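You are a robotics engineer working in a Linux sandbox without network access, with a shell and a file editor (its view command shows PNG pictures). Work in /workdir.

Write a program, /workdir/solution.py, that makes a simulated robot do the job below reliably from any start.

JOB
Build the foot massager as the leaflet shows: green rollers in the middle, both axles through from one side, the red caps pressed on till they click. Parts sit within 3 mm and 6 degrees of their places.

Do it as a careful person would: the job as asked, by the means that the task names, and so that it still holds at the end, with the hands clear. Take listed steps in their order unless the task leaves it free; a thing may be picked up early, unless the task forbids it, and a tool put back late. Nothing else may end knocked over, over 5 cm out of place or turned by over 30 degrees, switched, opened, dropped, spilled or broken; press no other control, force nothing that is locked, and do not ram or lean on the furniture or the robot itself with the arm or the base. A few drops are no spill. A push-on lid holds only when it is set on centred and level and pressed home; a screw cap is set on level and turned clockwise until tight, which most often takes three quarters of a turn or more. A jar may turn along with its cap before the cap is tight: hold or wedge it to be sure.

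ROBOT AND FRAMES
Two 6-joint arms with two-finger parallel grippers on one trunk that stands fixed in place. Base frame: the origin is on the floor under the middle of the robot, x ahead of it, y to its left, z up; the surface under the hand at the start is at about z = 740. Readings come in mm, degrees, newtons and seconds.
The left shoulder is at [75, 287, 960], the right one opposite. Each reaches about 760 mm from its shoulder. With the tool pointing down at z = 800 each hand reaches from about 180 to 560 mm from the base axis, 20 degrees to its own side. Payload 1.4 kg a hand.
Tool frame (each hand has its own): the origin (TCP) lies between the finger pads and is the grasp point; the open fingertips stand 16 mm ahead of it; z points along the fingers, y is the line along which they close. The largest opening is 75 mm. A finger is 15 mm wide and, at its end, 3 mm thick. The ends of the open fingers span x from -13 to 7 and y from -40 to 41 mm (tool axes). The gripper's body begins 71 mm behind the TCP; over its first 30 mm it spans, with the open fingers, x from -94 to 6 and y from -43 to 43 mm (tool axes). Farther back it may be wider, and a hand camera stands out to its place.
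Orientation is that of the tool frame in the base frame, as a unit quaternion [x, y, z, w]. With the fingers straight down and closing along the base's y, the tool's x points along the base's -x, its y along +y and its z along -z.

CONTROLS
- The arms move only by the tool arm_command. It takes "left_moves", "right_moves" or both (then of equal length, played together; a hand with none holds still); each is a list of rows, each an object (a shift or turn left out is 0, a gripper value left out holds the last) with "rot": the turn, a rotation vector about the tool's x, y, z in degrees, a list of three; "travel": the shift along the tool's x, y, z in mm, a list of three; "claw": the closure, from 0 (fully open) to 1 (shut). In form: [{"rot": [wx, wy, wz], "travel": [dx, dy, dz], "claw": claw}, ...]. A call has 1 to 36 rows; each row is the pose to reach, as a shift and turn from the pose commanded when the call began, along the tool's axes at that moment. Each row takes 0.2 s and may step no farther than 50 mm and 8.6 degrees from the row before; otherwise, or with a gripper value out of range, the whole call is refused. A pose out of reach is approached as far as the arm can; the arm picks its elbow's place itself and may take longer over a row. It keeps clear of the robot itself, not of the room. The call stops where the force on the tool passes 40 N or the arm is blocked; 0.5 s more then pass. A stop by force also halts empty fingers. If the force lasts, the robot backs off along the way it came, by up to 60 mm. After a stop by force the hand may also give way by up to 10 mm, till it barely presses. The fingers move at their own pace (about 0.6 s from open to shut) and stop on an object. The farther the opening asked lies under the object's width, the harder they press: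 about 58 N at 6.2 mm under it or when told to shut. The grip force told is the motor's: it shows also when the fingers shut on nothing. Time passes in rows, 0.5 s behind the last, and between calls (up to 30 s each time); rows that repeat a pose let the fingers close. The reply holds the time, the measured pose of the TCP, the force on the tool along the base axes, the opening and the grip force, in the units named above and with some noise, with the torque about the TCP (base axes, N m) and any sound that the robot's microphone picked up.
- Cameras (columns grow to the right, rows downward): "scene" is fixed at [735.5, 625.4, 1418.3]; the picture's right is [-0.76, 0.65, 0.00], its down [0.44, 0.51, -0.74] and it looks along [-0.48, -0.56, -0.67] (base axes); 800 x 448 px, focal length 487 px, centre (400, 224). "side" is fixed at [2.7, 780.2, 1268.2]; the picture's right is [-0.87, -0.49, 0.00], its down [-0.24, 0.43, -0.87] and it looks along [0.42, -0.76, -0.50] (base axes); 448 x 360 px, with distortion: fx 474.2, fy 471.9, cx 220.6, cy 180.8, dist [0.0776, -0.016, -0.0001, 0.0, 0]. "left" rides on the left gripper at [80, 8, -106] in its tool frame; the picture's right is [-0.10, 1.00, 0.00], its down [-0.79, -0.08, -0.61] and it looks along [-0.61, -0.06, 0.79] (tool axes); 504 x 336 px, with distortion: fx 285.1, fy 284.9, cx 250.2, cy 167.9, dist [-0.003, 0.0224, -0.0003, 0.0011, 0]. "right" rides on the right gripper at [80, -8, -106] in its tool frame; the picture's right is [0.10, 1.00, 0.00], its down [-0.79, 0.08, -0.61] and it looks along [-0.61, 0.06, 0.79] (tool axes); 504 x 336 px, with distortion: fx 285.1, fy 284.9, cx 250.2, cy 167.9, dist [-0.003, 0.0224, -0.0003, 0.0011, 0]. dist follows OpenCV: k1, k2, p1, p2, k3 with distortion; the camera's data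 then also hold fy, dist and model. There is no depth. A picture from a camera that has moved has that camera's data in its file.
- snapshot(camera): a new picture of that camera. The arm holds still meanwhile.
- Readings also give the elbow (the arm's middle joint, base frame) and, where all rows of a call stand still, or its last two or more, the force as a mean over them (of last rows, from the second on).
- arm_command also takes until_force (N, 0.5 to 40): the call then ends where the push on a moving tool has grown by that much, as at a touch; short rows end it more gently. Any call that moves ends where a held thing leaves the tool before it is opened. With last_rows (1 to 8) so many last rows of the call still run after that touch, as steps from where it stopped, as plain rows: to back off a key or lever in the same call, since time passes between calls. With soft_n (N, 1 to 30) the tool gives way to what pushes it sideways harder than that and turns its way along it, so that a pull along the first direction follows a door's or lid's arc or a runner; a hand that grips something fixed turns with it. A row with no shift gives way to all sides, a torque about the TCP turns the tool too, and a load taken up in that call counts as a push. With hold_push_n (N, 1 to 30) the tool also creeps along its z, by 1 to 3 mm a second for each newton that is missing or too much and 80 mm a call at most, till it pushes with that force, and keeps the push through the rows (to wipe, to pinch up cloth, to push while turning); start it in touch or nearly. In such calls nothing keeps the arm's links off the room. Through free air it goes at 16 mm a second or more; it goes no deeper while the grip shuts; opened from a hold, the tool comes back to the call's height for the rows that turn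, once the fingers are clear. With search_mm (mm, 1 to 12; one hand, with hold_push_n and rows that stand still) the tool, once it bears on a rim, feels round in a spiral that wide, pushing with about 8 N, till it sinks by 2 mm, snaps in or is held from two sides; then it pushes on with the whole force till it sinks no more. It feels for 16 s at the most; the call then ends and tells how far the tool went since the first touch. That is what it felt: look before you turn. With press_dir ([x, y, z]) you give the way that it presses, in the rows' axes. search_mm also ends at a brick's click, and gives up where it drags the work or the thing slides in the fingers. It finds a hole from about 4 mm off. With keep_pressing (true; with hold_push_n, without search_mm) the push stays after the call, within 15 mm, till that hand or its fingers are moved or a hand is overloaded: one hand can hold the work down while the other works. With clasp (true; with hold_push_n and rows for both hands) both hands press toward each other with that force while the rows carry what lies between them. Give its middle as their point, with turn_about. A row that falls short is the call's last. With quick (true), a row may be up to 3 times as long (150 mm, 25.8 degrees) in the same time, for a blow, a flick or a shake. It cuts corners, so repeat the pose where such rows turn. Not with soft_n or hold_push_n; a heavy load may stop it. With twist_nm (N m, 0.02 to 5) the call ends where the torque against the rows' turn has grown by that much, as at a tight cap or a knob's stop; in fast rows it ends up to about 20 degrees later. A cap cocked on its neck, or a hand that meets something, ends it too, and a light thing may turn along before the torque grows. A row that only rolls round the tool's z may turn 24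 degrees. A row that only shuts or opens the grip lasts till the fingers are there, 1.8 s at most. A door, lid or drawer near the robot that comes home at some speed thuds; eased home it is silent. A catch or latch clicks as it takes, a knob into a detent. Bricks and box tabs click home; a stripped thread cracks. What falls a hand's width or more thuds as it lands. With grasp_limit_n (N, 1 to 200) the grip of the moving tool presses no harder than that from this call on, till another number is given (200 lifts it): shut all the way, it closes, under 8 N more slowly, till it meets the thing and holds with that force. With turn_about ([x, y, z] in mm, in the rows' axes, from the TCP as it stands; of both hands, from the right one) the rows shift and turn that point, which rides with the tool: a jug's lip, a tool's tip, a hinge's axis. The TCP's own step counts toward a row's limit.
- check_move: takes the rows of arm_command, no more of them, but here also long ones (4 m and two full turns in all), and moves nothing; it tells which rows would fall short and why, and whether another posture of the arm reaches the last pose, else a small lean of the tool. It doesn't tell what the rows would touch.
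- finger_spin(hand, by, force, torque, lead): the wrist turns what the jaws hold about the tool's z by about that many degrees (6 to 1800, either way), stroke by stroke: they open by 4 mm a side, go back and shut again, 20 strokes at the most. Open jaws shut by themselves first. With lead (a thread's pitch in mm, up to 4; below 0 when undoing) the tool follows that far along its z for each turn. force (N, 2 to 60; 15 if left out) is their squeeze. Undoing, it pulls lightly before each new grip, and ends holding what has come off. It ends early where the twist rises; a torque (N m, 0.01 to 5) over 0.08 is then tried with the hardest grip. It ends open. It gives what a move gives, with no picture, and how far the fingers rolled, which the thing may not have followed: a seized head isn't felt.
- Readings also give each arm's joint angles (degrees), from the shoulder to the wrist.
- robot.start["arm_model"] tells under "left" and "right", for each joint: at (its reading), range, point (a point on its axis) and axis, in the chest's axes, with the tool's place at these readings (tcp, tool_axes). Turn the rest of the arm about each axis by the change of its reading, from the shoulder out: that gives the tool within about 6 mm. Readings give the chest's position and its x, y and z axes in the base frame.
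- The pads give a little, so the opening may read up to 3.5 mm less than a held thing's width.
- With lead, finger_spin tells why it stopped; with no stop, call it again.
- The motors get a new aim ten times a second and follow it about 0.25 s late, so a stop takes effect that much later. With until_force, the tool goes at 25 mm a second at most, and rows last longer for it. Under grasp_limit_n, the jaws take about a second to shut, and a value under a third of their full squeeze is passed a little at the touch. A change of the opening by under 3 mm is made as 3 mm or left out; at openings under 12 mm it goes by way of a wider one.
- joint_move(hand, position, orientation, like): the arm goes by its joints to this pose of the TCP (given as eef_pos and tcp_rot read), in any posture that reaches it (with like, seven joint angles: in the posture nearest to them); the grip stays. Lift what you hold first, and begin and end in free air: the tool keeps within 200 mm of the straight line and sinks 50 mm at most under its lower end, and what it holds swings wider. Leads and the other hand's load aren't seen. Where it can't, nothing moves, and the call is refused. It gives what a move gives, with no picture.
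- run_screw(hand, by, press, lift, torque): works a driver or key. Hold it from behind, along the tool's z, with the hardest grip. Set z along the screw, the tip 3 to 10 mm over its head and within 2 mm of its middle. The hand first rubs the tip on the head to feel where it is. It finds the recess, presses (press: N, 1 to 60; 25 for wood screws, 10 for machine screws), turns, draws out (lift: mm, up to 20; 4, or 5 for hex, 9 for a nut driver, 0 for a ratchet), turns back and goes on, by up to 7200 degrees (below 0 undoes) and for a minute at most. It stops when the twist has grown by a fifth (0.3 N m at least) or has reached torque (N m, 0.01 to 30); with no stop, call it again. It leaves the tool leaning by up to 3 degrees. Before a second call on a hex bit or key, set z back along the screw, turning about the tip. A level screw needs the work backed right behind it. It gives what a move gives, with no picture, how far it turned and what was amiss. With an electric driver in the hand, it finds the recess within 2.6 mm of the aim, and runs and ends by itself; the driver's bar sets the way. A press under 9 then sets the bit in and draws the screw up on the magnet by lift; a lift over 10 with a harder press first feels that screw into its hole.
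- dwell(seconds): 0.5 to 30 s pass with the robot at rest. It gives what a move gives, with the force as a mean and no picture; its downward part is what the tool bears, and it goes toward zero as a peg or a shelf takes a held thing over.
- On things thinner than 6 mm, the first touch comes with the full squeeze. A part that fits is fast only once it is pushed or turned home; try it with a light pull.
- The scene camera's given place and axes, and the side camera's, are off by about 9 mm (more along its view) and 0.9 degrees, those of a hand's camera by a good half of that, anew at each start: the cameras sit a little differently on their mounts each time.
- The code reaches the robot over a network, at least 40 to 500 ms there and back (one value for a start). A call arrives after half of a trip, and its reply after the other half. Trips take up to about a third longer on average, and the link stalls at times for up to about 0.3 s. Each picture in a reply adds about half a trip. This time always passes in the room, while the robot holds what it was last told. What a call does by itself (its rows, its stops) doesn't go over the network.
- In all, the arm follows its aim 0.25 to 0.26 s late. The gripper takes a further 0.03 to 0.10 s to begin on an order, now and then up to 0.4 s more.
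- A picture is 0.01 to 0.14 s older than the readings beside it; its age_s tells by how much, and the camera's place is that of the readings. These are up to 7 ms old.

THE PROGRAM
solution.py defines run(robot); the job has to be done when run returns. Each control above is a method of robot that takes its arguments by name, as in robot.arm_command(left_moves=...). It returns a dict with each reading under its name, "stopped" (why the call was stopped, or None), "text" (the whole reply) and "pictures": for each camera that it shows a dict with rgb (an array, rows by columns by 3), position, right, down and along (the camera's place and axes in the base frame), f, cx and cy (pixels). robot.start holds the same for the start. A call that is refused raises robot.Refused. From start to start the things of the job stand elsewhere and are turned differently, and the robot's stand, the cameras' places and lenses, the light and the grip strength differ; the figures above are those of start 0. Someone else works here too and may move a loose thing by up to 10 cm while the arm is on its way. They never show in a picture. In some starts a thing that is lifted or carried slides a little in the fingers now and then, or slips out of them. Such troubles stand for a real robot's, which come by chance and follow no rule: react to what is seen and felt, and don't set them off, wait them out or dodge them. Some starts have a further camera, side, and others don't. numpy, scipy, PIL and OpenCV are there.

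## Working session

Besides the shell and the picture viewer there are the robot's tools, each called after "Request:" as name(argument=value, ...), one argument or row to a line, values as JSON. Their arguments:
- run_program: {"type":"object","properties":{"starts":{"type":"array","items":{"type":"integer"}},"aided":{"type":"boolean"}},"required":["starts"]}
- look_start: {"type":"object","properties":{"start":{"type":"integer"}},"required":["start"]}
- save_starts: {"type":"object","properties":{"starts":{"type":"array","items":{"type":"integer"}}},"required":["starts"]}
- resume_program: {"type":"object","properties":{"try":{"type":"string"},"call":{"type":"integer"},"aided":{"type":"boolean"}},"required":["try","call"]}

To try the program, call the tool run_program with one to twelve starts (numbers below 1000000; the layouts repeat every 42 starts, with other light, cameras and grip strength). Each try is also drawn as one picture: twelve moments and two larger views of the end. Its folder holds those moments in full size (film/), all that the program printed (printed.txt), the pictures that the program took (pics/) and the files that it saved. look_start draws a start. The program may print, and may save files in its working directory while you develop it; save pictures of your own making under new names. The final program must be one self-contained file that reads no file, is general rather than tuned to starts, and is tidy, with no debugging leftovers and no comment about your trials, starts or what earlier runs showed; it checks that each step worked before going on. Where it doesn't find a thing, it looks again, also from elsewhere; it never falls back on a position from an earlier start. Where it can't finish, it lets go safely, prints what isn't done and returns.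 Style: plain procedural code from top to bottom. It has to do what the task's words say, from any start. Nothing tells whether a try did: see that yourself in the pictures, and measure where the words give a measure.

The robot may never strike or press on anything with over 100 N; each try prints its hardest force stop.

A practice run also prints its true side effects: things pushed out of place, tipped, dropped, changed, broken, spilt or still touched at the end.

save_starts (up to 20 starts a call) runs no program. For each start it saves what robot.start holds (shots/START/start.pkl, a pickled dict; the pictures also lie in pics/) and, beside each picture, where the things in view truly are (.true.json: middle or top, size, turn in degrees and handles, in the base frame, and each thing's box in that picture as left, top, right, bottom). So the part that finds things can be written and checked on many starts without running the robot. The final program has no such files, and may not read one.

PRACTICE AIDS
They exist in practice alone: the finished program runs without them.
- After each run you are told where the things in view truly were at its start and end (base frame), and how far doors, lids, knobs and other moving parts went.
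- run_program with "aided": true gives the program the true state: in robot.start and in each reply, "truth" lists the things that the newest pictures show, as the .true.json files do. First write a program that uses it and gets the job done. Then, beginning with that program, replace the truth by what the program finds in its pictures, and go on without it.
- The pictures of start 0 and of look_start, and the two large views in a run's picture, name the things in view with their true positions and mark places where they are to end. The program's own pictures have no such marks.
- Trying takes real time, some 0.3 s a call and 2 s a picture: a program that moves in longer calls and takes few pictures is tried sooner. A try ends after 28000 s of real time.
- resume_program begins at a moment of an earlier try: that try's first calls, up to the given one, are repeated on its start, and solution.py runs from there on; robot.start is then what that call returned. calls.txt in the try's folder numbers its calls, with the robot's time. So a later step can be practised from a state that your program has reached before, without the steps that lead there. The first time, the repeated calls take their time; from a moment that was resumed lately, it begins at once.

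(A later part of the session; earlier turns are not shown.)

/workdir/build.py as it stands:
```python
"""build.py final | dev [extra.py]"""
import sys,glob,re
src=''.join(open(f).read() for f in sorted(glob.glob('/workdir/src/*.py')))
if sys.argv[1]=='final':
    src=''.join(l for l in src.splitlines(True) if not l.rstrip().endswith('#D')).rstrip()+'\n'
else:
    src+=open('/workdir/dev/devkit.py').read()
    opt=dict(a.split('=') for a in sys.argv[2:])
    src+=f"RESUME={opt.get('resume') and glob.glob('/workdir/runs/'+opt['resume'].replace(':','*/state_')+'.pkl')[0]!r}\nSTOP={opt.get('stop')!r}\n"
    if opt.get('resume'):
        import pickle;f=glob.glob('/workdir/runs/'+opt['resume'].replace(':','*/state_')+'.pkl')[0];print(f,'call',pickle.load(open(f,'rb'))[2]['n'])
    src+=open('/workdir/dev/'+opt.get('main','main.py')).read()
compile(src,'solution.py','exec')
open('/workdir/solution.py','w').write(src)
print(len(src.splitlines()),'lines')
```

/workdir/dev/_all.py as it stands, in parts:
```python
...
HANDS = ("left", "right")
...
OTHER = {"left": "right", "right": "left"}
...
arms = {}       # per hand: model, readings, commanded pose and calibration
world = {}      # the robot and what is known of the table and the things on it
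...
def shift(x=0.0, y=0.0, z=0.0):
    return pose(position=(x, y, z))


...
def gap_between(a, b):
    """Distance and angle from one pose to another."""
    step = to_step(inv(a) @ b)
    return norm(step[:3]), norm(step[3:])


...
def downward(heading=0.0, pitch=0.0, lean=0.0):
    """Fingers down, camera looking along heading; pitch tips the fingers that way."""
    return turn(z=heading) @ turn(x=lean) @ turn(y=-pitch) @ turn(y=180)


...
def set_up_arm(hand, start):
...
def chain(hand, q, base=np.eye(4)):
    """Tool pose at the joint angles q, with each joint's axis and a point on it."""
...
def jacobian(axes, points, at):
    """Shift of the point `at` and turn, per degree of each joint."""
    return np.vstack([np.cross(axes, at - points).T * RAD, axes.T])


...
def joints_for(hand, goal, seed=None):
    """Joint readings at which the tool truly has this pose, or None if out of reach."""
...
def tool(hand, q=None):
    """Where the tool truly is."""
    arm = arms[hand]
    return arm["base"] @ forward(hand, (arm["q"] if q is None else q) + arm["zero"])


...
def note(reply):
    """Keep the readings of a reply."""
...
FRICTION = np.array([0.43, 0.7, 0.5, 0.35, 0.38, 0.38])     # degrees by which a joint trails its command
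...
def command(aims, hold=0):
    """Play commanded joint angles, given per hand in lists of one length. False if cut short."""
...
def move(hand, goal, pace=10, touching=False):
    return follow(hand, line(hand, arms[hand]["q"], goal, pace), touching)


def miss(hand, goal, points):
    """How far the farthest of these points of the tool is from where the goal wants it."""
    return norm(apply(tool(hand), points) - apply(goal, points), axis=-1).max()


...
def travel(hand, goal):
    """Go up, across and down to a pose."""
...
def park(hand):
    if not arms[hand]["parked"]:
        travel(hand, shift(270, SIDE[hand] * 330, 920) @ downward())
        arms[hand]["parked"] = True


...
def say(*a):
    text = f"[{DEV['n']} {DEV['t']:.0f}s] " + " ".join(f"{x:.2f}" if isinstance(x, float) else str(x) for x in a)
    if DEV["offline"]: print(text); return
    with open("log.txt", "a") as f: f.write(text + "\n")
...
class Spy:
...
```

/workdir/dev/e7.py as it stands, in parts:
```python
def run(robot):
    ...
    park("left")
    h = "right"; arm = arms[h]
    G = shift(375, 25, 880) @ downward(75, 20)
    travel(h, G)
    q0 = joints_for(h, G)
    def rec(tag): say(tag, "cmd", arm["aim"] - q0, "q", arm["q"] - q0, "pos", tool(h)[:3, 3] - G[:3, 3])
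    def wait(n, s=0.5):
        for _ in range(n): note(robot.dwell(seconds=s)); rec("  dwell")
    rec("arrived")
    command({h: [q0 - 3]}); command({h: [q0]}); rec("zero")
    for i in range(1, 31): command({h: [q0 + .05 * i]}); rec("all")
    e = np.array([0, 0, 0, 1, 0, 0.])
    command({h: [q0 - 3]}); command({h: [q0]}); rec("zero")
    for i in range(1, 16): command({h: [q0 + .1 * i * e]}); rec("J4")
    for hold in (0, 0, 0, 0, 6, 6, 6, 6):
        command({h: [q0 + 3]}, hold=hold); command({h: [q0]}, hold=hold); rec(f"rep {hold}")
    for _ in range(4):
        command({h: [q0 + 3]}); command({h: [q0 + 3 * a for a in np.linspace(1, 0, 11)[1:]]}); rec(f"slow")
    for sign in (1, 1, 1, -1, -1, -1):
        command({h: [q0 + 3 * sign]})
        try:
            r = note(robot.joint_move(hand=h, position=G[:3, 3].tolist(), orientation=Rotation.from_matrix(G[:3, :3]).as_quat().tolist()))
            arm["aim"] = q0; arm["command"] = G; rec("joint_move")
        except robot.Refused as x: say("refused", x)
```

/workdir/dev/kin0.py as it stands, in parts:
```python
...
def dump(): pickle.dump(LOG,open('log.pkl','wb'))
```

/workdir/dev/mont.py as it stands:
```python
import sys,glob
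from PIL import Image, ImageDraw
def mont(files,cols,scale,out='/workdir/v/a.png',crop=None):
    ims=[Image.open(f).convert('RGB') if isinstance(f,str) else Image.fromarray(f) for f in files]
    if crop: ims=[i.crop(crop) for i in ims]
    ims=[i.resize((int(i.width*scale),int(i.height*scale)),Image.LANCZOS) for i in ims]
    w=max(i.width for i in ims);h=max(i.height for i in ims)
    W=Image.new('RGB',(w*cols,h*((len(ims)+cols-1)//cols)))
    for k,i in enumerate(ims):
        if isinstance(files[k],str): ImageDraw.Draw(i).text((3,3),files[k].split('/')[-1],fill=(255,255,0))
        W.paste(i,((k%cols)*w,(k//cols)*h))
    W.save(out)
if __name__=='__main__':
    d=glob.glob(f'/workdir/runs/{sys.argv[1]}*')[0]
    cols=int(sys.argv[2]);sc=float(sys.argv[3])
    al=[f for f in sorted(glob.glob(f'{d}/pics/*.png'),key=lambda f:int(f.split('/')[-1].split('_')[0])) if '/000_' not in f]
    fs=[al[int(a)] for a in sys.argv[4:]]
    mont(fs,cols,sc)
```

```bash
cd /workdir && cat runs/014_start0/log.txt | cut -c1-200
```

```text
[2 8s] arrived cmd [ 0.43  0.7  -0.5  -0.35 -0.38 -0.38] q [ 0.13 -0.14  0.06  0.39  0.07 -0.03] pos [-1.79 -0.67  0.5 ]
[4 10s] zero cmd [0. 0. 0. 0. 0. 0.] q [-0.2  -1.4  -0.09 -0.68 -0.12 -0.14] pos [ 4.62  2.71 11.6 ]
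[5 11s] all cmd [0.05 0.05 0.05 0.05 0.05 0.05] q [-0.16 -1.35  0.1  -0.67 -0.13 -0.14] pos [ 3.61  2.21 10.2 ]
[6 12s] all cmd [0.1 0.1 0.1 0.1 0.1 0.1] q [-0.16 -0.94  0.12 -0.65 -0.13 -0.14] pos [3.17 1.76 7.  ]
[7 12s] all cmd [0.15 0.15 0.15 0.15 0.15 0.15] q [-0.16 -0.7   0.15 -0.04 -0.14 -0.13] pos [ 0.98 -0.37  4.6 ]
[8 13s] all cmd [0.2 0.2 0.2 0.2 0.2 0.2] q [-0.16 -0.63  0.14 -0.04 -0.13 -0.14] pos [ 0.94 -0.43  4.1 ]
[9 14s] all cmd [0.25 0.25 0.25 0.25 0.25 0.25] q [-0.16 -0.65  0.14 -0.03 -0.13 -0.14] pos [ 0.96 -0.43  4.3 ]
[10 15s] all cmd [0.3 0.3 0.3 0.3 0.3 0.3] q [-0.16 -0.53  0.17  0.19 -0.13  0.17] pos [-0.18 -1.29  3.  ]
[11 16s] all cmd [0.35 0.35 0.35 0.35 0.35 0.35] q [-0.1  -0.54  0.35  0.18 -0.02  0.16] pos [-0.9  -1.78  2.2 ]
[12 17s] all cmd [0.4 0.4 0.4 0.4 0.4 0.4] q [ 0.06 -0.53  0.5   0.12  0.16  0.16] pos [-1.8  -1.67  1.4 ]
[13 18s] all cmd [0.45 0.45 0.45 0.45 0.45 0.45] q [ 0.06 -0.5   0.63  0.14  0.08  0.16] pos [-2.51 -2.07  0.6 ]
[14 18s] all cmd [0.5 0.5 0.5 0.5 0.5 0.5] q [ 0.06 -0.51  0.64  0.15  0.08  0.16] pos [-2.57 -2.11  0.6 ]
[15 19s] all cmd [0.55 0.55 0.55 0.55 0.55 0.55] q [ 0.06 -0.06  0.75  0.48  0.07  0.17] pos [-4.44 -3.93 -3.5 ]
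[16 20s] all cmd [0.6 0.6 0.6 0.6 0.6 0.6] q [ 0.06 -0.05  0.74  0.47  0.06  0.17] pos [-4.4  -3.88 -3.5 ]
[17 21s] all cmd [0.65 0.65 0.65 0.65 0.65 0.65] q [ 0.06 -0.05  0.74  0.47  0.06  0.17] pos [-4.4  -3.88 -3.5 ]
[18 22s] all cmd [0.7 0.7 0.7 0.7 0.7 0.7] q [ 0.22 -0.02  0.73  0.55  0.47  0.16] pos [-4.7  -4.07 -3.8 ]
[19 22s] all cmd [0.75 0.75 0.75 0.75 0.75 0.75] q [0.34 0.11 0.74 0.55 0.47 0.26] pos [-5.6  -3.56 -4.8 ]
[20 23s] all cmd [0.8 0.8 0.8 0.8 0.8 0.8] q [0.35 0.1  0.75 0.56 0.36 0.76] pos [-6.3  -3.26 -4.8 ]
[21 24s] all cmd [0.85 0.85 0.85 0.85 0.85 0.85] q [0.4  0.11 0.76 0.56 0.48 0.66] pos [-6.3  -3.26 -4.9 ]
[22 25s] all cmd [0.9 0.9 0.9 0.9 0.9 0.9] q [0.4  0.18 1.07 0.59 0.58 0.66] pos [-7.44 -4.83 -6.9 ]
[23 26s] all cmd [0.95 0.95 0.95 0.95 0.95 0.95] q [0.43 0.17 1.07 0.69 0.67 0.67] pos [-7.71 -5.06 -6.9 ]
[24 27s] all cmd [1. 1. 1. 1. 1. 1.] q [0.49 0.16 1.13 0.66 0.68 0.76] pos [-8.2  -4.96 -7.1 ]
[25 28s] all cmd [1.05 1.05 1.05 1.05 1.05 1.05] q [0.49 0.16 1.15 0.68 0.58 0.76] pos [-8.51 -4.85 -7.2 ]
[26 29s] all cmd [1.1 1.1 1.1 1.1 1.1 1.1] q [0.68 0.18 1.16 0.67 0.65 0.87] pos [-9.6  -3.95 -7.4 ]
[27 29s] all cmd [1.15 1.15 1.15 1.15 1.15 1.15] q [0.8  0.59 1.13 1.15 0.98 0.76] pos [-11.21  -5.85 -10.5 ]
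[28 30s] all cmd [1.2 1.2 1.2 1.2 1.2 1.2] q [0.94 0.57 1.16 1.08 0.97 0.87] pos [-12.    -4.94 -10.5 ]
[29 31s] all cmd [1.25 1.25 1.25 1.25 1.25 1.25] q [0.94 0.62 1.12 1.12 0.97 1.16] pos [-12.24  -4.91 -10.7 ]
[30 32s] all cmd [1.3 1.3 1.3 1.3 1.3 1.3] q [0.94 0.66 1.18 1.11 0.97 1.17] pos [-12.44  -5.11 -11.2 ]
[31 33s] all cmd [1.35 1.35 1.35 1.35 1.35 1.35] q [0.94 0.66 1.18 1.11 0.97 1.17] pos [-12.44  -5.11 -11.2 ]
[32 34s] all cmd [1.4 1.4 1.4 1.4 1.4 1.4] q [1.05 0.68 1.2  1.12 1.26 1.16] pos [-12.61  -5.24 -11.5 ]
[33 34s] all cmd [1.45 1.45 1.45 1.45 1.45 1.45] q [1.05 1.13 1.14 1.73 1.17 1.16] pos [-14.91  -7.24 -14.7 ]
[34 35s] all cmd [1.5 1.5 1.5 1.5 1.5 1.5] q [1.05 1.08 1.23 1.65 1.17 1.16] pos [-14.91  -7.24 -14.7 ]
[36 38s] zero cmd [0. 0. 0. 0. 0. 0.] q [-0.12 -1.01 -0.24 -1.03 -0.01  0.06] pos [5.52 4.21 9.6 ]
[37 39s] J4 cmd [0.  0.  0.  0.1 0.  0. ] q [-0.12 -0.47 -0.24 -0.45 -0.13 -0.04] pos [3.16 2.26 5.1 ]
[38 40s] J4 cmd [0.  0.  0.  0.2 0.  0. ] q [-0.09 -0.39 -0.27 -0.07 -0.12  0.06] pos [1.81 1.32 4.4 ]
[39 40s] J4 cmd [0.  0.  0.  0.3 0.  0. ] q [-0.09 -0.34 -0.29  0.14 -0.14 -0.04] pos [1.21 0.71 3.9 ]
[40 41s] J4 cmd [0.  0.  0.  0.4 0.  0. ] q [-0.09 -0.33 -0.28  0.15 -0.14 -0.04] pos [1.17 0.65 3.8 ]
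[41 42s] J4 cmd [0.  0.  0.  0.5 0.  0. ] q [-0.09 -0.39 -0.22  0.09 -0.13 -0.04] pos [1.18 0.63 4.  ]
[42 43s] J4 cmd [0.  0.  0.  0.6 0.  0. ] q [-0.09 -0.34 -0.25  0.28 -0.13 -0.04] pos [0.69 0.12 3.6 ]
[43 44s] J4 cmd [0.  0.  0.  0.7 0.  0. ] q [-0.09 -0.32 -0.26  0.46 -0.13 -0.04] pos [ 0.16 -0.36  3.4 ]
[44 45s] J4 cmd [0.  0.  0.  0.8 0.  0. ] q [-0.09 -0.34 -0.25  0.48 -0.11 -0.04] pos [ 0.11 -0.5   3.5 ]
[45 46s] J4 cmd [0.  0.  0.  0.9 0.  0. ] q [-0.09 -0.39 -0.18  0.48 -0.11 -0.04] pos [-0.1 -0.7  3.5]
[46 46s] J4 cmd [0. 0. 0. 1. 0. 0.] q [-0.09 -0.37 -0.18  0.47 -0.11 -0.04] pos [-0.09 -0.7   3.4 ]
[47 47s] J4 cmd [0.  0.  0.  1.1 0.  0. ] q [-0.09 -0.38 -0.17  0.48 -0.11 -0.04] pos [-0.14 -0.76  3.4 ]
[48 48s] J4 cmd [0.  0.  0.  1.2 0.  0. ] q [-0.09 -0.36 -0.21  1.23 -0.12 -0.04] pos [-2.25 -2.84  3.  ]
[49 49s] J4 cmd [0.  0.  0.  1.3 0.  0. ] q [-0.09 -0.36 -0.21  1.23 -0.12 -0.04] pos [-2.25 -2.84  3.  ]
[50 50s] J4 cmd [0.  0.  0.  1.4 0.  0. ] q [-0.09 -0.34 -0.21  1.22 -0.14 -0.04] pos [-2.27 -2.74  2.9 ]
[51 51s] J4 cmd [0.  0.  0.  1.5 0.  0. ] q [-0.09 -0.34 -0.22  1.22 -0.16 -0.04] pos [-2.29 -2.72  2.9 ]
[53 53s] rep 0 cmd [0. 0. 0. 0. 0. 0.] q [0.4  0.77 0.83 0.36 0.39 0.66] pos [ -6.9   -3.44 -10.  ]
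[55 55s] rep 0 cmd [0. 0. 0. 0. 0. 0.] q [ 0.3   1.28 -0.26  1.36  0.39  0.26] pos [-5.5  -3.53 -9.1 ]
[57 57s] rep 0 cmd [0. 0. 0. 0. 0. 0.] q [0.1  1.2  0.12 0.93 0.29 0.06] pos [ -4.49  -4.53 -10.1 ]
[59 59s] rep 0 cmd [0. 0. 0. 0. 0. 0.] q [-0.15  0.95  1.04  0.48  0.07 -0.34] pos [ -5.09  -7.33 -12.4 ]
[61 64s] rep 6 cmd [0. 0. 0. 0. 0. 0.] q [ 0.19  1.42 -0.35  0.85  0.25  0.27] pos [-3.5  -2.13 -9.5 ]
[63 68s] rep 6 cmd [0. 0. 0. 0. 0. 0.] q [ 0.17  1.05 -0.19  1.05  0.26  0.06] pos [-4.   -3.13 -7.6 ]
[65 73s] rep 6 cmd [0. 0. 0. 0. 0. 0.] q [0.58 1.12 0.39 0.54 0.46 0.47] pos [ -6.9   -1.94 -10.6 ]
[67 77s] rep 6 cmd [0. 0. 0. 0. 0. 0.] q [ 0.4   1.65 -0.19  1.25  0.35  0.27] pos [ -6.5   -3.24 -12.1 ]
[69 81s] slow cmd [0. 0. 0. 0. 0. 0.] q [0.48 0.55 0.65 0.38 0.46 0.47] pos [-6.2  -2.34 -7.5 ]
[71 85s] slow cmd [0. 0. 0. 0. 0. 0.] q [0.4  0.85 0.6  0.44 0.55 0.37] pos [-5.8  -3.34 -9.6 ]
[73 88s] slow cmd [0. 0. 0. 0. 0. 0.] q [0.33 0.81 0.47 0.47 0.18 0.46] pos [-5.8  -2.44 -8.6 ]
[75 92s] slow cmd [0. 0. 0. 0. 0. 0.] q [0.33 0.85 0.42 0.75 0.37 0.46] pos [-6.1  -3.54 -8.8 ]
[77 94s] joint_move cmd [0. 0. 0. 0. 0. 0.] q [0.4  1.34 0.57 0.41 0.35 0.26] pos [ -6.5   -3.24 -13.  ]
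[79 96s] joint_move cmd [0. 0. 0. 0. 0. 0.] q [0.47 1.21 0.92 0.23 0.56 0.26] pos [ -7.1   -3.94 -13.7 ]
[81 98s] joint_move cmd [0. 0. 0. 0. 0. 0.] q [0.48 1.21 0.61 0.67 0.46 0.27] pos [ -7.5   -3.84 -12.4 ]
[83 100s] joint_move cmd [0. 0. 0. 0. 0. 0.] q [-0.4  -1.06 -0.61 -0.47 -0.42 -0.54] pos [ 6.42  3.1  11.5 ]
[85 102s] joint_move cmd [0. 0. 0. 0. 0. 0.] q [-0.44 -1.07 -0.47 -0.58 -0.54 -0.44] pos [ 6.12  3.   11.  ]
[87 104s] joint_move cmd [0. 0. 0. 0. 0. 0.] q [-0.37 -0.83 -0.76 -0.44 -0.23 -0.44] pos [ 6.82  3.1  10.5 ]
```

```bash
cd /workdir && python3 - <<'EOF'
s=open('dev/e6.py').read()
s=s[:s.index('    rec("arrived")')]+'''    rec("arrived")
    e = np.eye(6)[5]
    for wig in ((.7, -.7, .7, -.7), (3,)):
        command({h: [q0 - 3]}); command({h: [q0]}); rec("zero")
        for i in range(1, 21): command({h: [q0 + .1 * i + a * e for a in wig + (0,)]}); rec(f"all {wig[0]}")
        for _ in range(4):
            command({h: [q0 + 3]}); command({h: [q0 + 3 * a for a in np.linspace(1, 0, 11)[1:]] + [q0 + a * e for a in wig + (0,)]}); rec(f"slow")
'''
open('dev/e7.py','w').write(s)
EOF
python3 build.py dev main=e7.py
```

```text
1484 lines
```

Request:
run_program(
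  starts=[0],
  aided=true,
)

```text
start 0: the program ran to its end; ended at 102 s after 62 calls; force stops 0; side effects: none; picture: runs/015_start0/film.png
truly, at the start (base frame, mm): massager frame middle [426.0, 309.0, 767.0], turned 79.0 degrees; ribbed roller middle [426.0, -170.0, 772.0], turned 65.0 degrees; studded roller middle [426.0, -310.0, 772.0], turned -96.0 degrees; ribbed roller middle [351.0, -240.0, 772.0], turned -145.0 degrees; ribbed roller middle [351.0, -310.0, 772.0], turned -158.0 degrees; studded roller middle [351.0, -170.0, 772.0], turned -12.0 degrees; ribbed roller middle [426.0, -240.0, 772.0], turned -96.0 degrees; steel axle middle [254.0, 271.0, 760.0], turned 0.0 degrees; steel axle middle [308.0, 271.0, 760.0], turned 0.0 degrees; axle cap middle [291.0, -211.0, 761.0], turned 90.0 degrees; axle cap middle [291.0, -271.0, 761.0], turned 90.0 degrees; leaflet middle [659.0, 95.0, 873.0], turned -93.0 degrees
truly, at the end (base frame, mm): massager frame middle [426.0, 309.0, 767.0], turned 79.0 degrees; ribbed roller middle [426.0, -170.0, 772.0], turned 65.0 degrees; studded roller middle [426.0, -310.0, 772.0], turned -96.0 degrees; ribbed roller middle [351.0, -240.0, 772.0], turned -145.0 degrees; ribbed roller middle [351.0, -310.0, 772.0], turned -158.0 degrees; studded roller middle [351.0, -170.0, 772.0], turned -12.0 degrees; ribbed roller middle [426.0, -240.0, 772.0], turned -96.0 degrees; steel axle middle [254.0, 271.0, 760.0], turned 0.0 degrees; steel axle middle [308.0, 271.0, 760.0], turned 0.0 degrees; axle cap middle [291.0, -211.0, 761.0], turned 90.0 degrees; axle cap middle [291.0, -271.0, 761.0], turned 90.0 degrees; leaflet middle [659.0, 95.0, 873.0], turned -93.0 degrees
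```

```bash
cd /workdir && cat runs/015_start0/log.txt | sed 's/cmd \[\([-0-9. ]\{4\}\)[^]]*\]/\1/' | cut -c1-200
```

```text
[2 8s] arrived  0.4 q [ 0.15 -0.23  0.16  0.39  0.16 -0.03] pos [-1.99 -1.07  0.7 ]
[4 10s] zero 0. 0 q [-0.16 -1.13 -0.14 -0.32 -0.13 -0.33] pos [3.41 1.81 9.5 ]
[5 12s] all 0.7 0.1  q [-0.14 -0.61  0.2  -0.19 -0.04  0.16] pos [ 1.01 -0.28  3.7 ]
[6 13s] all 0.7 0.2  q [-0.12 -0.49  0.17 -0.03  0.05  0.07] pos [ 0.71 -0.78  2.9 ]
[7 15s] all 0.7 0.3  q [ 0.   -0.23  0.26  0.19  0.18  0.36] pos [-1.2  -1.58  0.3 ]
[8 16s] all 0.7 0.4  q [ 0.06 -0.11  0.22  0.54  0.16  0.26] pos [-2.5  -2.27 -0.6 ]
[9 18s] all 0.7 0.5  q [0.12 0.13 0.25 0.79 0.37 0.27] pos [-3.5  -3.47 -2.7 ]
[10 20s] all 0.7 0.6  q [0.22 0.14 0.41 0.65 0.47 0.46] pos [-4.2  -3.27 -3.5 ]
[11 21s] all 0.7 0.7  q [0.29 0.19 0.44 0.85 0.48 0.56] pos [-5.4  -3.66 -4.1 ]
[12 23s] all 0.7 0.8  q [0.5  0.36 0.53 0.76 0.68 0.66] pos [-6.5  -3.16 -5.8 ]
[13 25s] all 0.7 0.9  q [0.5  0.41 0.57 0.87 0.68 0.66] pos [-7.   -3.66 -6.4 ]
[14 26s] all 0.7 1. 1 q [0.61 0.42 0.82 1.07 0.78 0.86] pos [-9.1  -4.85 -7.8 ]
[15 28s] all 0.7 1.1  q [0.68 0.7  0.93 1.04 0.99 0.96] pos [ -9.71  -5.45 -10.3 ]
[16 30s] all 0.7 1.2  q [0.86 0.74 0.94 1.18 0.96 0.97] pos [-11.3   -4.95 -10.7 ]
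[17 31s] all 0.7 1.3  q [0.96 0.92 0.94 1.23 1.16 1.26] pos [-12.01  -5.14 -12.1 ]
[18 33s] all 0.7 1.4  q [0.96 0.96 0.94 1.27 1.16 1.07] pos [-12.01  -5.34 -12.4 ]
[19 34s] all 0.7 1.5  q [1.08 0.97 1.19 1.32 1.49 1.36] pos [-13.31  -6.44 -13.7 ]
[20 36s] all 0.7 1.6  q [1.27 1.16 1.22 1.55 1.46 1.37] pos [-15.41  -6.44 -15.3 ]
[21 38s] all 0.7 1.7  q [1.3  1.16 1.45 1.58 1.58 1.56] pos [-16.41  -7.43 -16.3 ]
[22 40s] all 0.7 1.8  q [1.4  1.32 1.72 1.57 1.68 1.66] pos [-18.01  -8.33 -18.7 ]
[23 41s] all 0.7 1.9  q [1.53 1.51 1.74 1.8  1.67 1.77] pos [-19.82  -8.62 -20.2 ]
[24 43s] all 0.7 2. 2 q [1.62 1.5  1.71 1.98 1.87 1.76] pos [-20.32  -9.02 -20.1 ]
[26 47s] slow 0. 0 q [ 0.28  0.6   0.84  0.15  0.16 -0.23] pos [-5.3  -3.03 -8.7 ]
[28 52s] slow 0. 0 q [ 0.24  0.71  0.21  0.11  0.27 -0.34] pos [-2.4  -1.13 -6.5 ]
[30 57s] slow 0. 0 q [ 0.26  0.74  0.42  0.11  0.17 -0.34] pos [-3.5  -1.63 -7.7 ]
[32 62s] slow 0. 0 q [ 0.27  0.74  0.1   0.24  0.16 -0.24] pos [-2.91 -0.73 -6.2 ]
[34 64s] zero 0. 0 q [-0.27 -1.44  0.03 -0.94 -0.43 -0.24] pos [ 4.82  3.31 11.5 ]
[35 65s] all 3 0.1  q [-0.22 -0.68  0.1  -0.3  -0.35  0.26] pos [1.51 0.72 4.9 ]
[36 66s] all 3 0.2  q [-0.05 -0.52  0.09 -0.19 -0.04  0.46] pos [0.61 0.62 3.6 ]
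[37 67s] all 3 0.3  q [ 0.09 -0.22  0.06  0.18  0.15  0.87] pos [-1.39 -0.17  1.2 ]
[38 68s] all 3 0.4  q [ 0.12 -0.    0.05  0.45  0.17  0.76] pos [-2.39 -1.07 -0.5 ]
[39 69s] all 3 0.5  q [0.17 0.06 0.03 0.56 0.25 0.67] pos [-2.79 -1.27 -1.  ]
[40 70s] all 3 0.6  q [0.27 0.14 0.11 0.66 0.25 1.07] pos [-4.3  -1.37 -2.  ]
[41 71s] all 3 0.7  q [0.32 0.25 0.09 0.83 0.37 0.96] pos [-4.8  -1.87 -2.8 ]
[42 72s] all 3 0.8  q [0.43 0.3  0.33 0.84 0.57 1.16] pos [-6.1  -2.66 -4.4 ]
[43 74s] all 3 0.9  q [0.55 0.3  0.6  0.86 0.66 0.97] pos [-7.5  -3.26 -5.7 ]
[44 75s] all 3 1. 1 q [0.6  0.38 0.83 0.75 0.78 1.16] pos [-8.3  -3.86 -7.4 ]
[45 76s] all 3 1.1  q [0.63 0.54 0.83 0.92 0.87 1.46] pos [-9.2  -4.45 -8.6 ]
[46 77s] all 3 1.2  q [0.66 0.66 0.84 1.07 0.89 1.46] pos [-9.91 -4.95 -9.6 ]
[47 78s] all 3 1.3  q [0.83 0.77 0.86 1.19 1.17 1.67] pos [-11.01  -5.15 -10.6 ]
[48 79s] all 3 1.4  q [0.9  0.82 0.89 1.28 1.28 1.56] pos [-11.51  -5.45 -11.1 ]
[49 80s] all 3 1.5  q [0.91 0.95 1.24 1.38 1.18 1.56] pos [-13.51  -7.04 -13.8 ]
[50 81s] all 3 1.6  q [1.04 1.23 1.22 1.41 1.37 1.66] pos [-14.21  -7.04 -15.7 ]
[51 82s] all 3 1.7  q [1.27 1.38 1.27 1.48 1.59 1.96] pos [-15.81  -6.83 -17.1 ]
[52 83s] all 3 1.8  q [1.43 1.45 1.26 1.6  1.57 2.17] pos [-17.31  -6.33 -17.6 ]
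[53 84s] all 3 1.9  q [1.61 1.48 1.73 1.65 1.68 2.16] pos [-20.01  -7.62 -19.9 ]
[54 85s] all 3 2. 2 q [1.72 1.52 1.73 1.82 1.87 2.36] pos [-20.91  -8.02 -20.3 ]
[56 89s] slow 0. 0 q [0.29 0.84 0.32 0.36 0.25 0.27] pos [-4.4  -2.03 -8.1 ]
[58 93s] slow 0. 0 q [0.18 0.78 0.54 0.26 0.26 0.37] pos [-4.3  -3.03 -8.6 ]
[60 97s] slow 0. 0 q [0.24 0.8  0.4  0.01 0.27 0.26] pos [-3.3  -1.53 -8.  ]
[62 101s] slow 0. 0 q [0.33 0.72 0.41 0.06 0.28 0.36] pos [-4.   -1.13 -7.5 ]
```

```bash
cd /workdir && cat > dev/e8.py <<'EOF'
def run(robot):
    robot = Spy(robot)
    world.update(robot=robot, sightings=[], stands=[], views=[], parts=[], heard="")
    for hand in HANDS: set_up_arm(hand, robot.start)
    note(robot.start)
    np.set_printoptions(precision=1, suppress=True, linewidth=200)
    rng = np.random.default_rng(1)
    W = np.array([1, 1, 1, .4, .4, .4])
    data = []
    def one(h, goal, wig, freeze, fr):
        arm = arms[h]
        want = joints_for(h, goal, arm["q"]) - arm["q"]
        now, axes, points = chain(h, arm["q"])
        J = W[:, None] * jacobian(axes, points, now[:3, 3])
        use = np.ones(6, bool); use[2] = abs(want[2]) > freeze
        dq = np.zeros(6); dq[use] = np.linalg.lstsq(J[:, use], J @ want, rcond=None)[0]
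        way = np.sign(dq) * (abs(dq) > 0.04)
        lead = arm["aim"] - arm["droop"] - arm["q"]
        aim = arm["q"] + dq + arm["droop"] + np.where(way == 0, np.clip(lead, -.4 * fr, .4 * fr), way * np.clip(way * lead, fr, 1.8 * fr + .1))
        before = arm["q"]
        command({h: [aim + a * np.eye(6)[5] for a in wig + (0,)]})
        data.append((h, wig, freeze, before, dq, aim, arm["q"]))
    LOW = np.array([.28, .5, .3, .12, .16, .2])
    variants = {"plain": ((0,), 0, .7 * FRICTION), "plainfreeze": ((0,), .5, .7 * FRICTION), "wig3": ((3,), 0, LOW), "wig3freeze": ((3,), .5, LOW), "wig.7freeze": ((.7, -.7, .7, -.7), .5, LOW)}
    for h, G in (("right", shift(375, 25, 880) @ downward(75, 20)), ("left", shift(400, 200, 880) @ downward(80, -15))):
        park(OTHER[h]); travel(h, G)
        for rep in range(3):
            for name, v in variants.items():
                goal = shift(*rng.uniform(-25, 25, 3)) @ G
                move(h, goal)
                errors = [miss(h, goal, [(0, 0, 0)])]
                for _ in range(4):
                    one(h, goal, *v); errors.append(miss(h, goal, [(0, 0, 0)]))
                say(h, f"{name:12s}", np.array(errors), "rot", gap_between(tool(h), goal)[1])
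    pickle.dump(data, open("data.pkl", "wb"))
EOF
python3 build.py dev main=e8.py
```

```text
1498 lines
```

Request:
run_program(
  starts=[0,20],
  aided=true,
)

```text
start 0: the program ran to its end; ended at 214 s after 154 calls; force stops 0; side effects: none; picture: runs/016_start0/film.png
truly, at the start (base frame, mm): massager frame middle [426.0, 309.0, 767.0], turned 79.0 degrees; ribbed roller middle [426.0, -170.0, 772.0], turned 65.0 degrees; studded roller middle [426.0, -310.0, 772.0], turned -96.0 degrees; ribbed roller middle [351.0, -240.0, 772.0], turned -145.0 degrees; ribbed roller middle [351.0, -310.0, 772.0], turned -158.0 degrees; studded roller middle [351.0, -170.0, 772.0], turned -12.0 degrees; ribbed roller middle [426.0, -240.0, 772.0], turned -96.0 degrees; steel axle middle [254.0, 271.0, 760.0], turned 0.0 degrees; steel axle middle [308.0, 271.0, 760.0], turned 0.0 degrees; axle cap middle [291.0, -211.0, 761.0], turned 90.0 degrees; axle cap middle [291.0, -271.0, 761.0], turned 90.0 degrees; leaflet middle [659.0, 95.0, 873.0], turned -93.0 degrees
truly, at the end (base frame, mm): massager frame middle [426.0, 309.0, 767.0], turned 79.0 degrees; ribbed roller middle [426.0, -170.0, 772.0], turned 65.0 degrees; studded roller middle [426.0, -310.0, 772.0], turned -96.0 degrees; ribbed roller middle [351.0, -240.0, 772.0], turned -145.0 degrees; ribbed roller middle [351.0, -310.0, 772.0], turned -158.0 degrees; studded roller middle [351.0, -170.0, 772.0], turned -12.0 degrees; ribbed roller middle [426.0, -240.0, 772.0], turned -96.0 degrees; steel axle middle [254.0, 271.0, 760.0], turned 0.0 degrees; steel axle middle [308.0, 271.0, 760.0], turned 0.0 degrees; axle cap middle [291.0, -211.0, 761.0], turned 90.0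 degrees; axle cap middle [291.0, -271.0, 761.0], turned 90.0 degrees; leaflet middle [659.0, 95.0, 873.0], turned -93.0 degrees

start 20: the program ran to its end; ended at 227 s after 154 calls; force stops 0; side effects: none; picture: runs/016_start20/film.png
truly, at the start (base frame, mm): massager frame middle [490.0, 105.0, 767.0], turned -136.0 degrees; ribbed roller middle [626.0, -120.0, 772.0], turned 65.0 degrees; studded roller middle [626.0, -260.0, 772.0], turned -96.0 degrees; ribbed roller middle [551.0, -190.0, 772.0], turned -145.0 degrees; ribbed roller middle [551.0, -260.0, 772.0], turned -158.0 degrees; studded roller middle [551.0, -120.0, 772.0], turned -12.0 degrees; ribbed roller middle [626.0, -190.0, 772.0], turned -96.0 degrees; steel axle middle [454.0, 321.0, 760.0], turned 0.0 degrees; steel axle middle [508.0, 321.0, 760.0], turned 0.0 degrees; axle cap middle [491.0, -161.0, 761.0], turned 90.0 degrees; axle cap middle [491.0, -221.0, 761.0], turned 90.0 degrees
truly, at the end (base frame, mm): massager frame middle [490.0, 105.0, 767.0], turned -136.0 degrees; ribbed roller middle [626.0, -120.0, 772.0], turned 65.0 degrees; studded roller middle [626.0, -260.0, 772.0], turned -96.0 degrees; ribbed roller middle [551.0, -190.0, 772.0], turned -145.0 degrees; ribbed roller middle [551.0, -260.0, 772.0], turned -158.0 degrees; studded roller middle [551.0, -120.0, 772.0], turned -12.0 degrees; ribbed roller middle [626.0, -190.0, 772.0], turned -96.0 degrees; steel axle middle [454.0, 321.0, 760.0], turned 0.0 degrees; steel axle middle [508.0, 321.0, 760.0], turned 0.0 degrees; axle cap middle [491.0, -161.0, 761.0], turned 90.0 degrees; axle cap middle [491.0, -221.0, 761.0], turned 90.0 degrees
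```

```bash
cd /workdir && cat runs/016_start*/log.txt | cut -d' ' -f3- | sort -k2,2 -s | cut -c1-200
```

```text
right plain        [0.1 1.6 0.7 0.4 0.4] rot 0.09
right plain        [2.1 2.6 0.9 0.9 0.3] rot 0.27
right plain        [2.4 2.7 1.4 0.8 1.7] rot 0.27
left plain        [1.7 1.6 1.4 1.4 0.6] rot 0.14
left plain        [1.7 1.6 2.  2.2 1.1] rot 0.13
left plain        [1.5 1.8 1.6 0.3 0.8] rot 0.16
right plain        [1.6 0.9 1.2 1.  0.9] rot 0.07
right plain        [0.8 0.8 0.6 0.5 1. ] rot 0.09
right plain        [1.3 1.6 0.6 0.5 0.7] rot 0.16
left plain        [1.4 1.3 1.4 1.  2.2] rot 0.33
left plain        [0.8 1.2 0.7 0.2 0.6] rot 0.19
left plain        [2.  1.6 2.1 1.9 0.5] rot 0.14
right plainfreeze  [2.5 1.6 1.4 0.9 0.9] rot 0.36
right plainfreeze  [1.2 1.4 0.4 0.4 0.8] rot 0.17
right plainfreeze  [0.9 1.2 0.7 0.4 0.4] rot 0.01
left plainfreeze  [1.3 1.3 0.9 1.1 0.6] rot 0.55
left plainfreeze  [0.5 1.1 1.1 0.8 1.6] rot 0.19
left plainfreeze  [1.6 0.4 0.3 0.2 0.3] rot 0.39
right plainfreeze  [3.5 2.6 1.9 0.7 0.7] rot 0.23
right plainfreeze  [0.4 0.3 0.9 0.9 0.7] rot 0.07
right plainfreeze  [1.2 0.8 0.7 1.2 1.4] rot 0.26
left plainfreeze  [1.  0.9 0.7 0.3 1. ] rot 0.23
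left plainfreeze  [1.  0.7 0.4 0.8 0.5] rot 0.22
left plainfreeze  [0.6 0.5 0.7 1.  0.9] rot 0.26
right wig.7freeze  [2.  0.8 0.4 1.  0.3] rot 0.21
right wig.7freeze  [2.4 1.7 0.8 0.6 0.1] rot 0.26
right wig.7freeze  [1.2 0.9 0.5 0.8 1.5] rot 0.23
left wig.7freeze  [2.  2.  2.2 1.3 0.5] rot 0.30
left wig.7freeze  [1.5 2.  0.9 1.4 0.4] rot 0.13
left wig.7freeze  [1.2 1.7 0.8 0.4 0.6] rot 0.61
right wig.7freeze  [3.3 1.1 1.2 1.  1.5] rot 0.31
right wig.7freeze  [1.3 2.3 1.1 0.7 0.5] rot 0.03
right wig.7freeze  [1.  1.3 0.7 0.8 1.6] rot 0.45
left wig.7freeze  [1.5 0.9 0.8 0.4 0.8] rot 0.28
left wig.7freeze  [0.6 1.  2.9 1.1 1.7] rot 0.64
left wig.7freeze  [0.9 0.7 0.5 0.5 0.6] rot 0.29
right wig3         [3.3 2.7 1.7 0.5 0.5] rot 0.09
right wig3         [1.7 1.6 0.4 1.7 1.7] rot 0.23
right wig3         [2.5 2.5 2.2 0.6 1.1] rot 0.78
left wig3         [1.4 1.3 0.9 0.2 0.2] rot 0.21
left wig3         [0.8 0.9 0.7 0.7 0.3] rot 0.07
left wig3         [1.8 0.8 0.8 0.5 0.5] rot 0.86
right wig3         [2.5 1.5 1.5 0.9 0.9] rot 0.16
right wig3         [1.5 1.  1.2 2.6 1.6] rot 0.27
right wig3         [1.5 1.1 1.3 0.7 0.6] rot 0.17
left wig3         [0.6 0.9 0.8 0.8 0.8] rot 0.36
left wig3         [0.2 0.5 0.5 1.5 0.8] rot 0.22
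left wig3         [1.2 0.7 0.6 0.6 0.4] rot 0.53
right wig3freeze   [2.4 1.3 0.6 0.9 0.4] rot 0.67
right wig3freeze   [1.6 1.2 0.7 0.6 0.2] rot 0.27
right wig3freeze   [2.1 2.4 1.  1.4 2.2] rot 0.65
left wig3freeze   [0.8 2.5 1.7 0.5 0.6] rot 0.60
left wig3freeze   [2.2 1.5 1.3 0.8 0.2] rot 0.21
left wig3freeze   [3.  2.2 1.2 0.7 0.3] rot 0.54
right wig3freeze   [0.9 1.9 0.9 0.5 1.2] rot 0.47
right wig3freeze   [1.9 1.  0.4 0.2 0.5] rot 0.17
right wig3freeze   [0.8 1.6 0.8 0.5 0.5] rot 0.41
left wig3freeze   [1.1 0.5 1.1 0.4 0.2] rot 0.50
left wig3freeze   [0.8 2.2 2.6 0.5 0.4] rot 0.31
left wig3freeze   [0.2 0.4 0.3 0.6 0.3] rot 0.43
```

```bash
cd /workdir && ls runs/012_start0/*.jpg && python3 - <<'EOF'
import sys;sys.path.insert(0,'dev')
from mont import mont
d='runs/012_start0/'
mont([d+'o091_look0.jpg',d+'o091_look1.jpg',d+'o100_hold.jpg',d+'o138_hold.jpg',d+'o174_hold.jpg',d+'o159_seated.jpg'],2,0.75)
EOF
```

```text
runs/012_start0/o091_look0.jpg
runs/012_start0/o091_look1.jpg
runs/012_start0/o100_hold.jpg
runs/012_start0/o103_hold.jpg
runs/012_start0/o123_seated.jpg
runs/012_start0/o128_look0.jpg
runs/012_start0/o128_look1.jpg
runs/012_start0/o135_hold.jpg
runs/012_start0/o138_hold.jpg
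runs/012_start0/o159_seated.jpg
runs/012_start0/o164_look0.jpg
runs/012_start0/o164_look1.jpg
runs/012_start0/o171_hold.jpg
runs/012_start0/o174_hold.jpg
```

View /workdir/v/a.png

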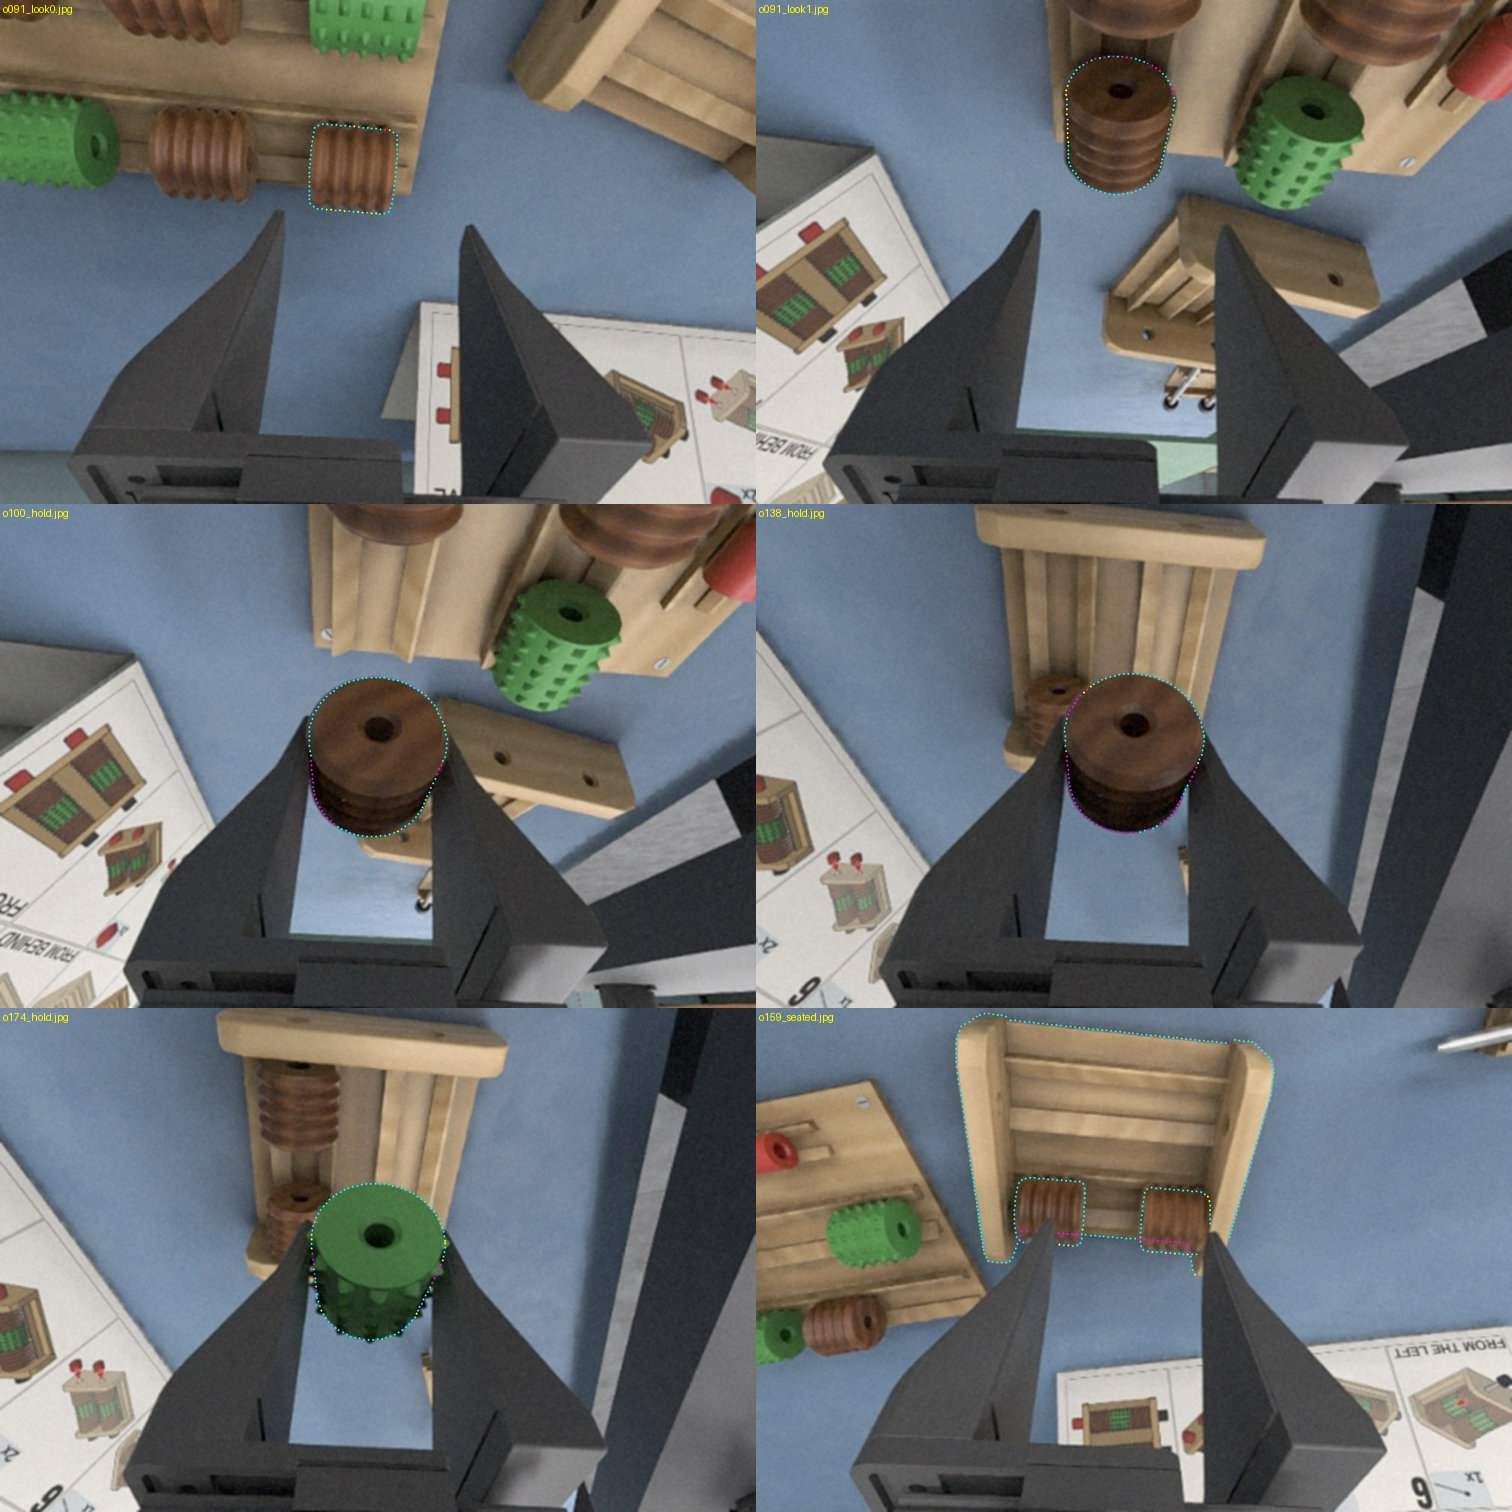

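```bash
cd /workdir && python3 - <<'EOF'
import sys;sys.path.insert(0,'dev')
from mont import mont
d='runs/012_start20/'
mont([d+'o107_look0.jpg',d+'o107_look1.jpg',d+'o143_look0.jpg',d+'o143_look1.jpg',d+'o114_hold.jpg','runs/012_start2/o132_look0.jpg'],2,0.65)
EOF
grep identify runs/012_start20/log.txt | cut -c1-150 | head -12
```

```text
[48 98s]    identify brown [ 540. -280.  769.] 4 153 0.99 3 [ 544.  -279.9  766.6] [ 0.4 10.  -0.2]
[48 98s]    identify brown [ 620. -136.  769.] 3 88 0.95 3 [ 626.3 -143.   768.3] [-2.3  9.7  0.2]
[48 98s]    identify brown [ 620. -212.  769.] 3 86 0.89 3 [ 620.8 -208.9  768.7] [-0.8 10.   0.4]
[48 98s]    identify brown [ 540. -212.  769.] 3 136 0.98 3 [ 545.3 -207.2  769.7] [-0.8  9.9  1.1]
[48 98s]    identify brown [ 644. -240.  769.] 3 6 0.13 0 [ 644. -240.  769.] [-5.   8.7  0. ]
[48 98s]    identify brown [ 568. -304.  769.] 3 0 0.00 0 [ 568. -304.  769.] [10.  0.  0.]
[48 98s]    identify green [ 548. -140.  769.] 4 162 1.00 3 [ 547.8 -138.4  768.4] [ 0.1 10.  -0.1]
[48 98s]    identify green [ 620. -280.  769.] 3 131 1.00 3 [ 620.7 -282.5  764.7] [ 0.4 10.  -0.3]
[48 98s]    identify green [ 564. -172.  769.] 4 0 0.00 0 [ 564. -172.  769.] [10.  0.  0.]
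[48 98s]    identify green [ 532. -108.  769.] 6 10 0.11 0 [ 532. -108.  769.] [-5.   8.7  0. ]
[48 98s]    identify cap [ 480. -236.  758.] 5 86 1.00 3 [ 484.3 -237.9  755.6] [ 0.2 10.   0.4]
[48 98s]    identify cap [ 484. -176.  758.] 3 86 1.00 3 [ 487. -177.  754.] [ 0.1 10.   0. ]
```

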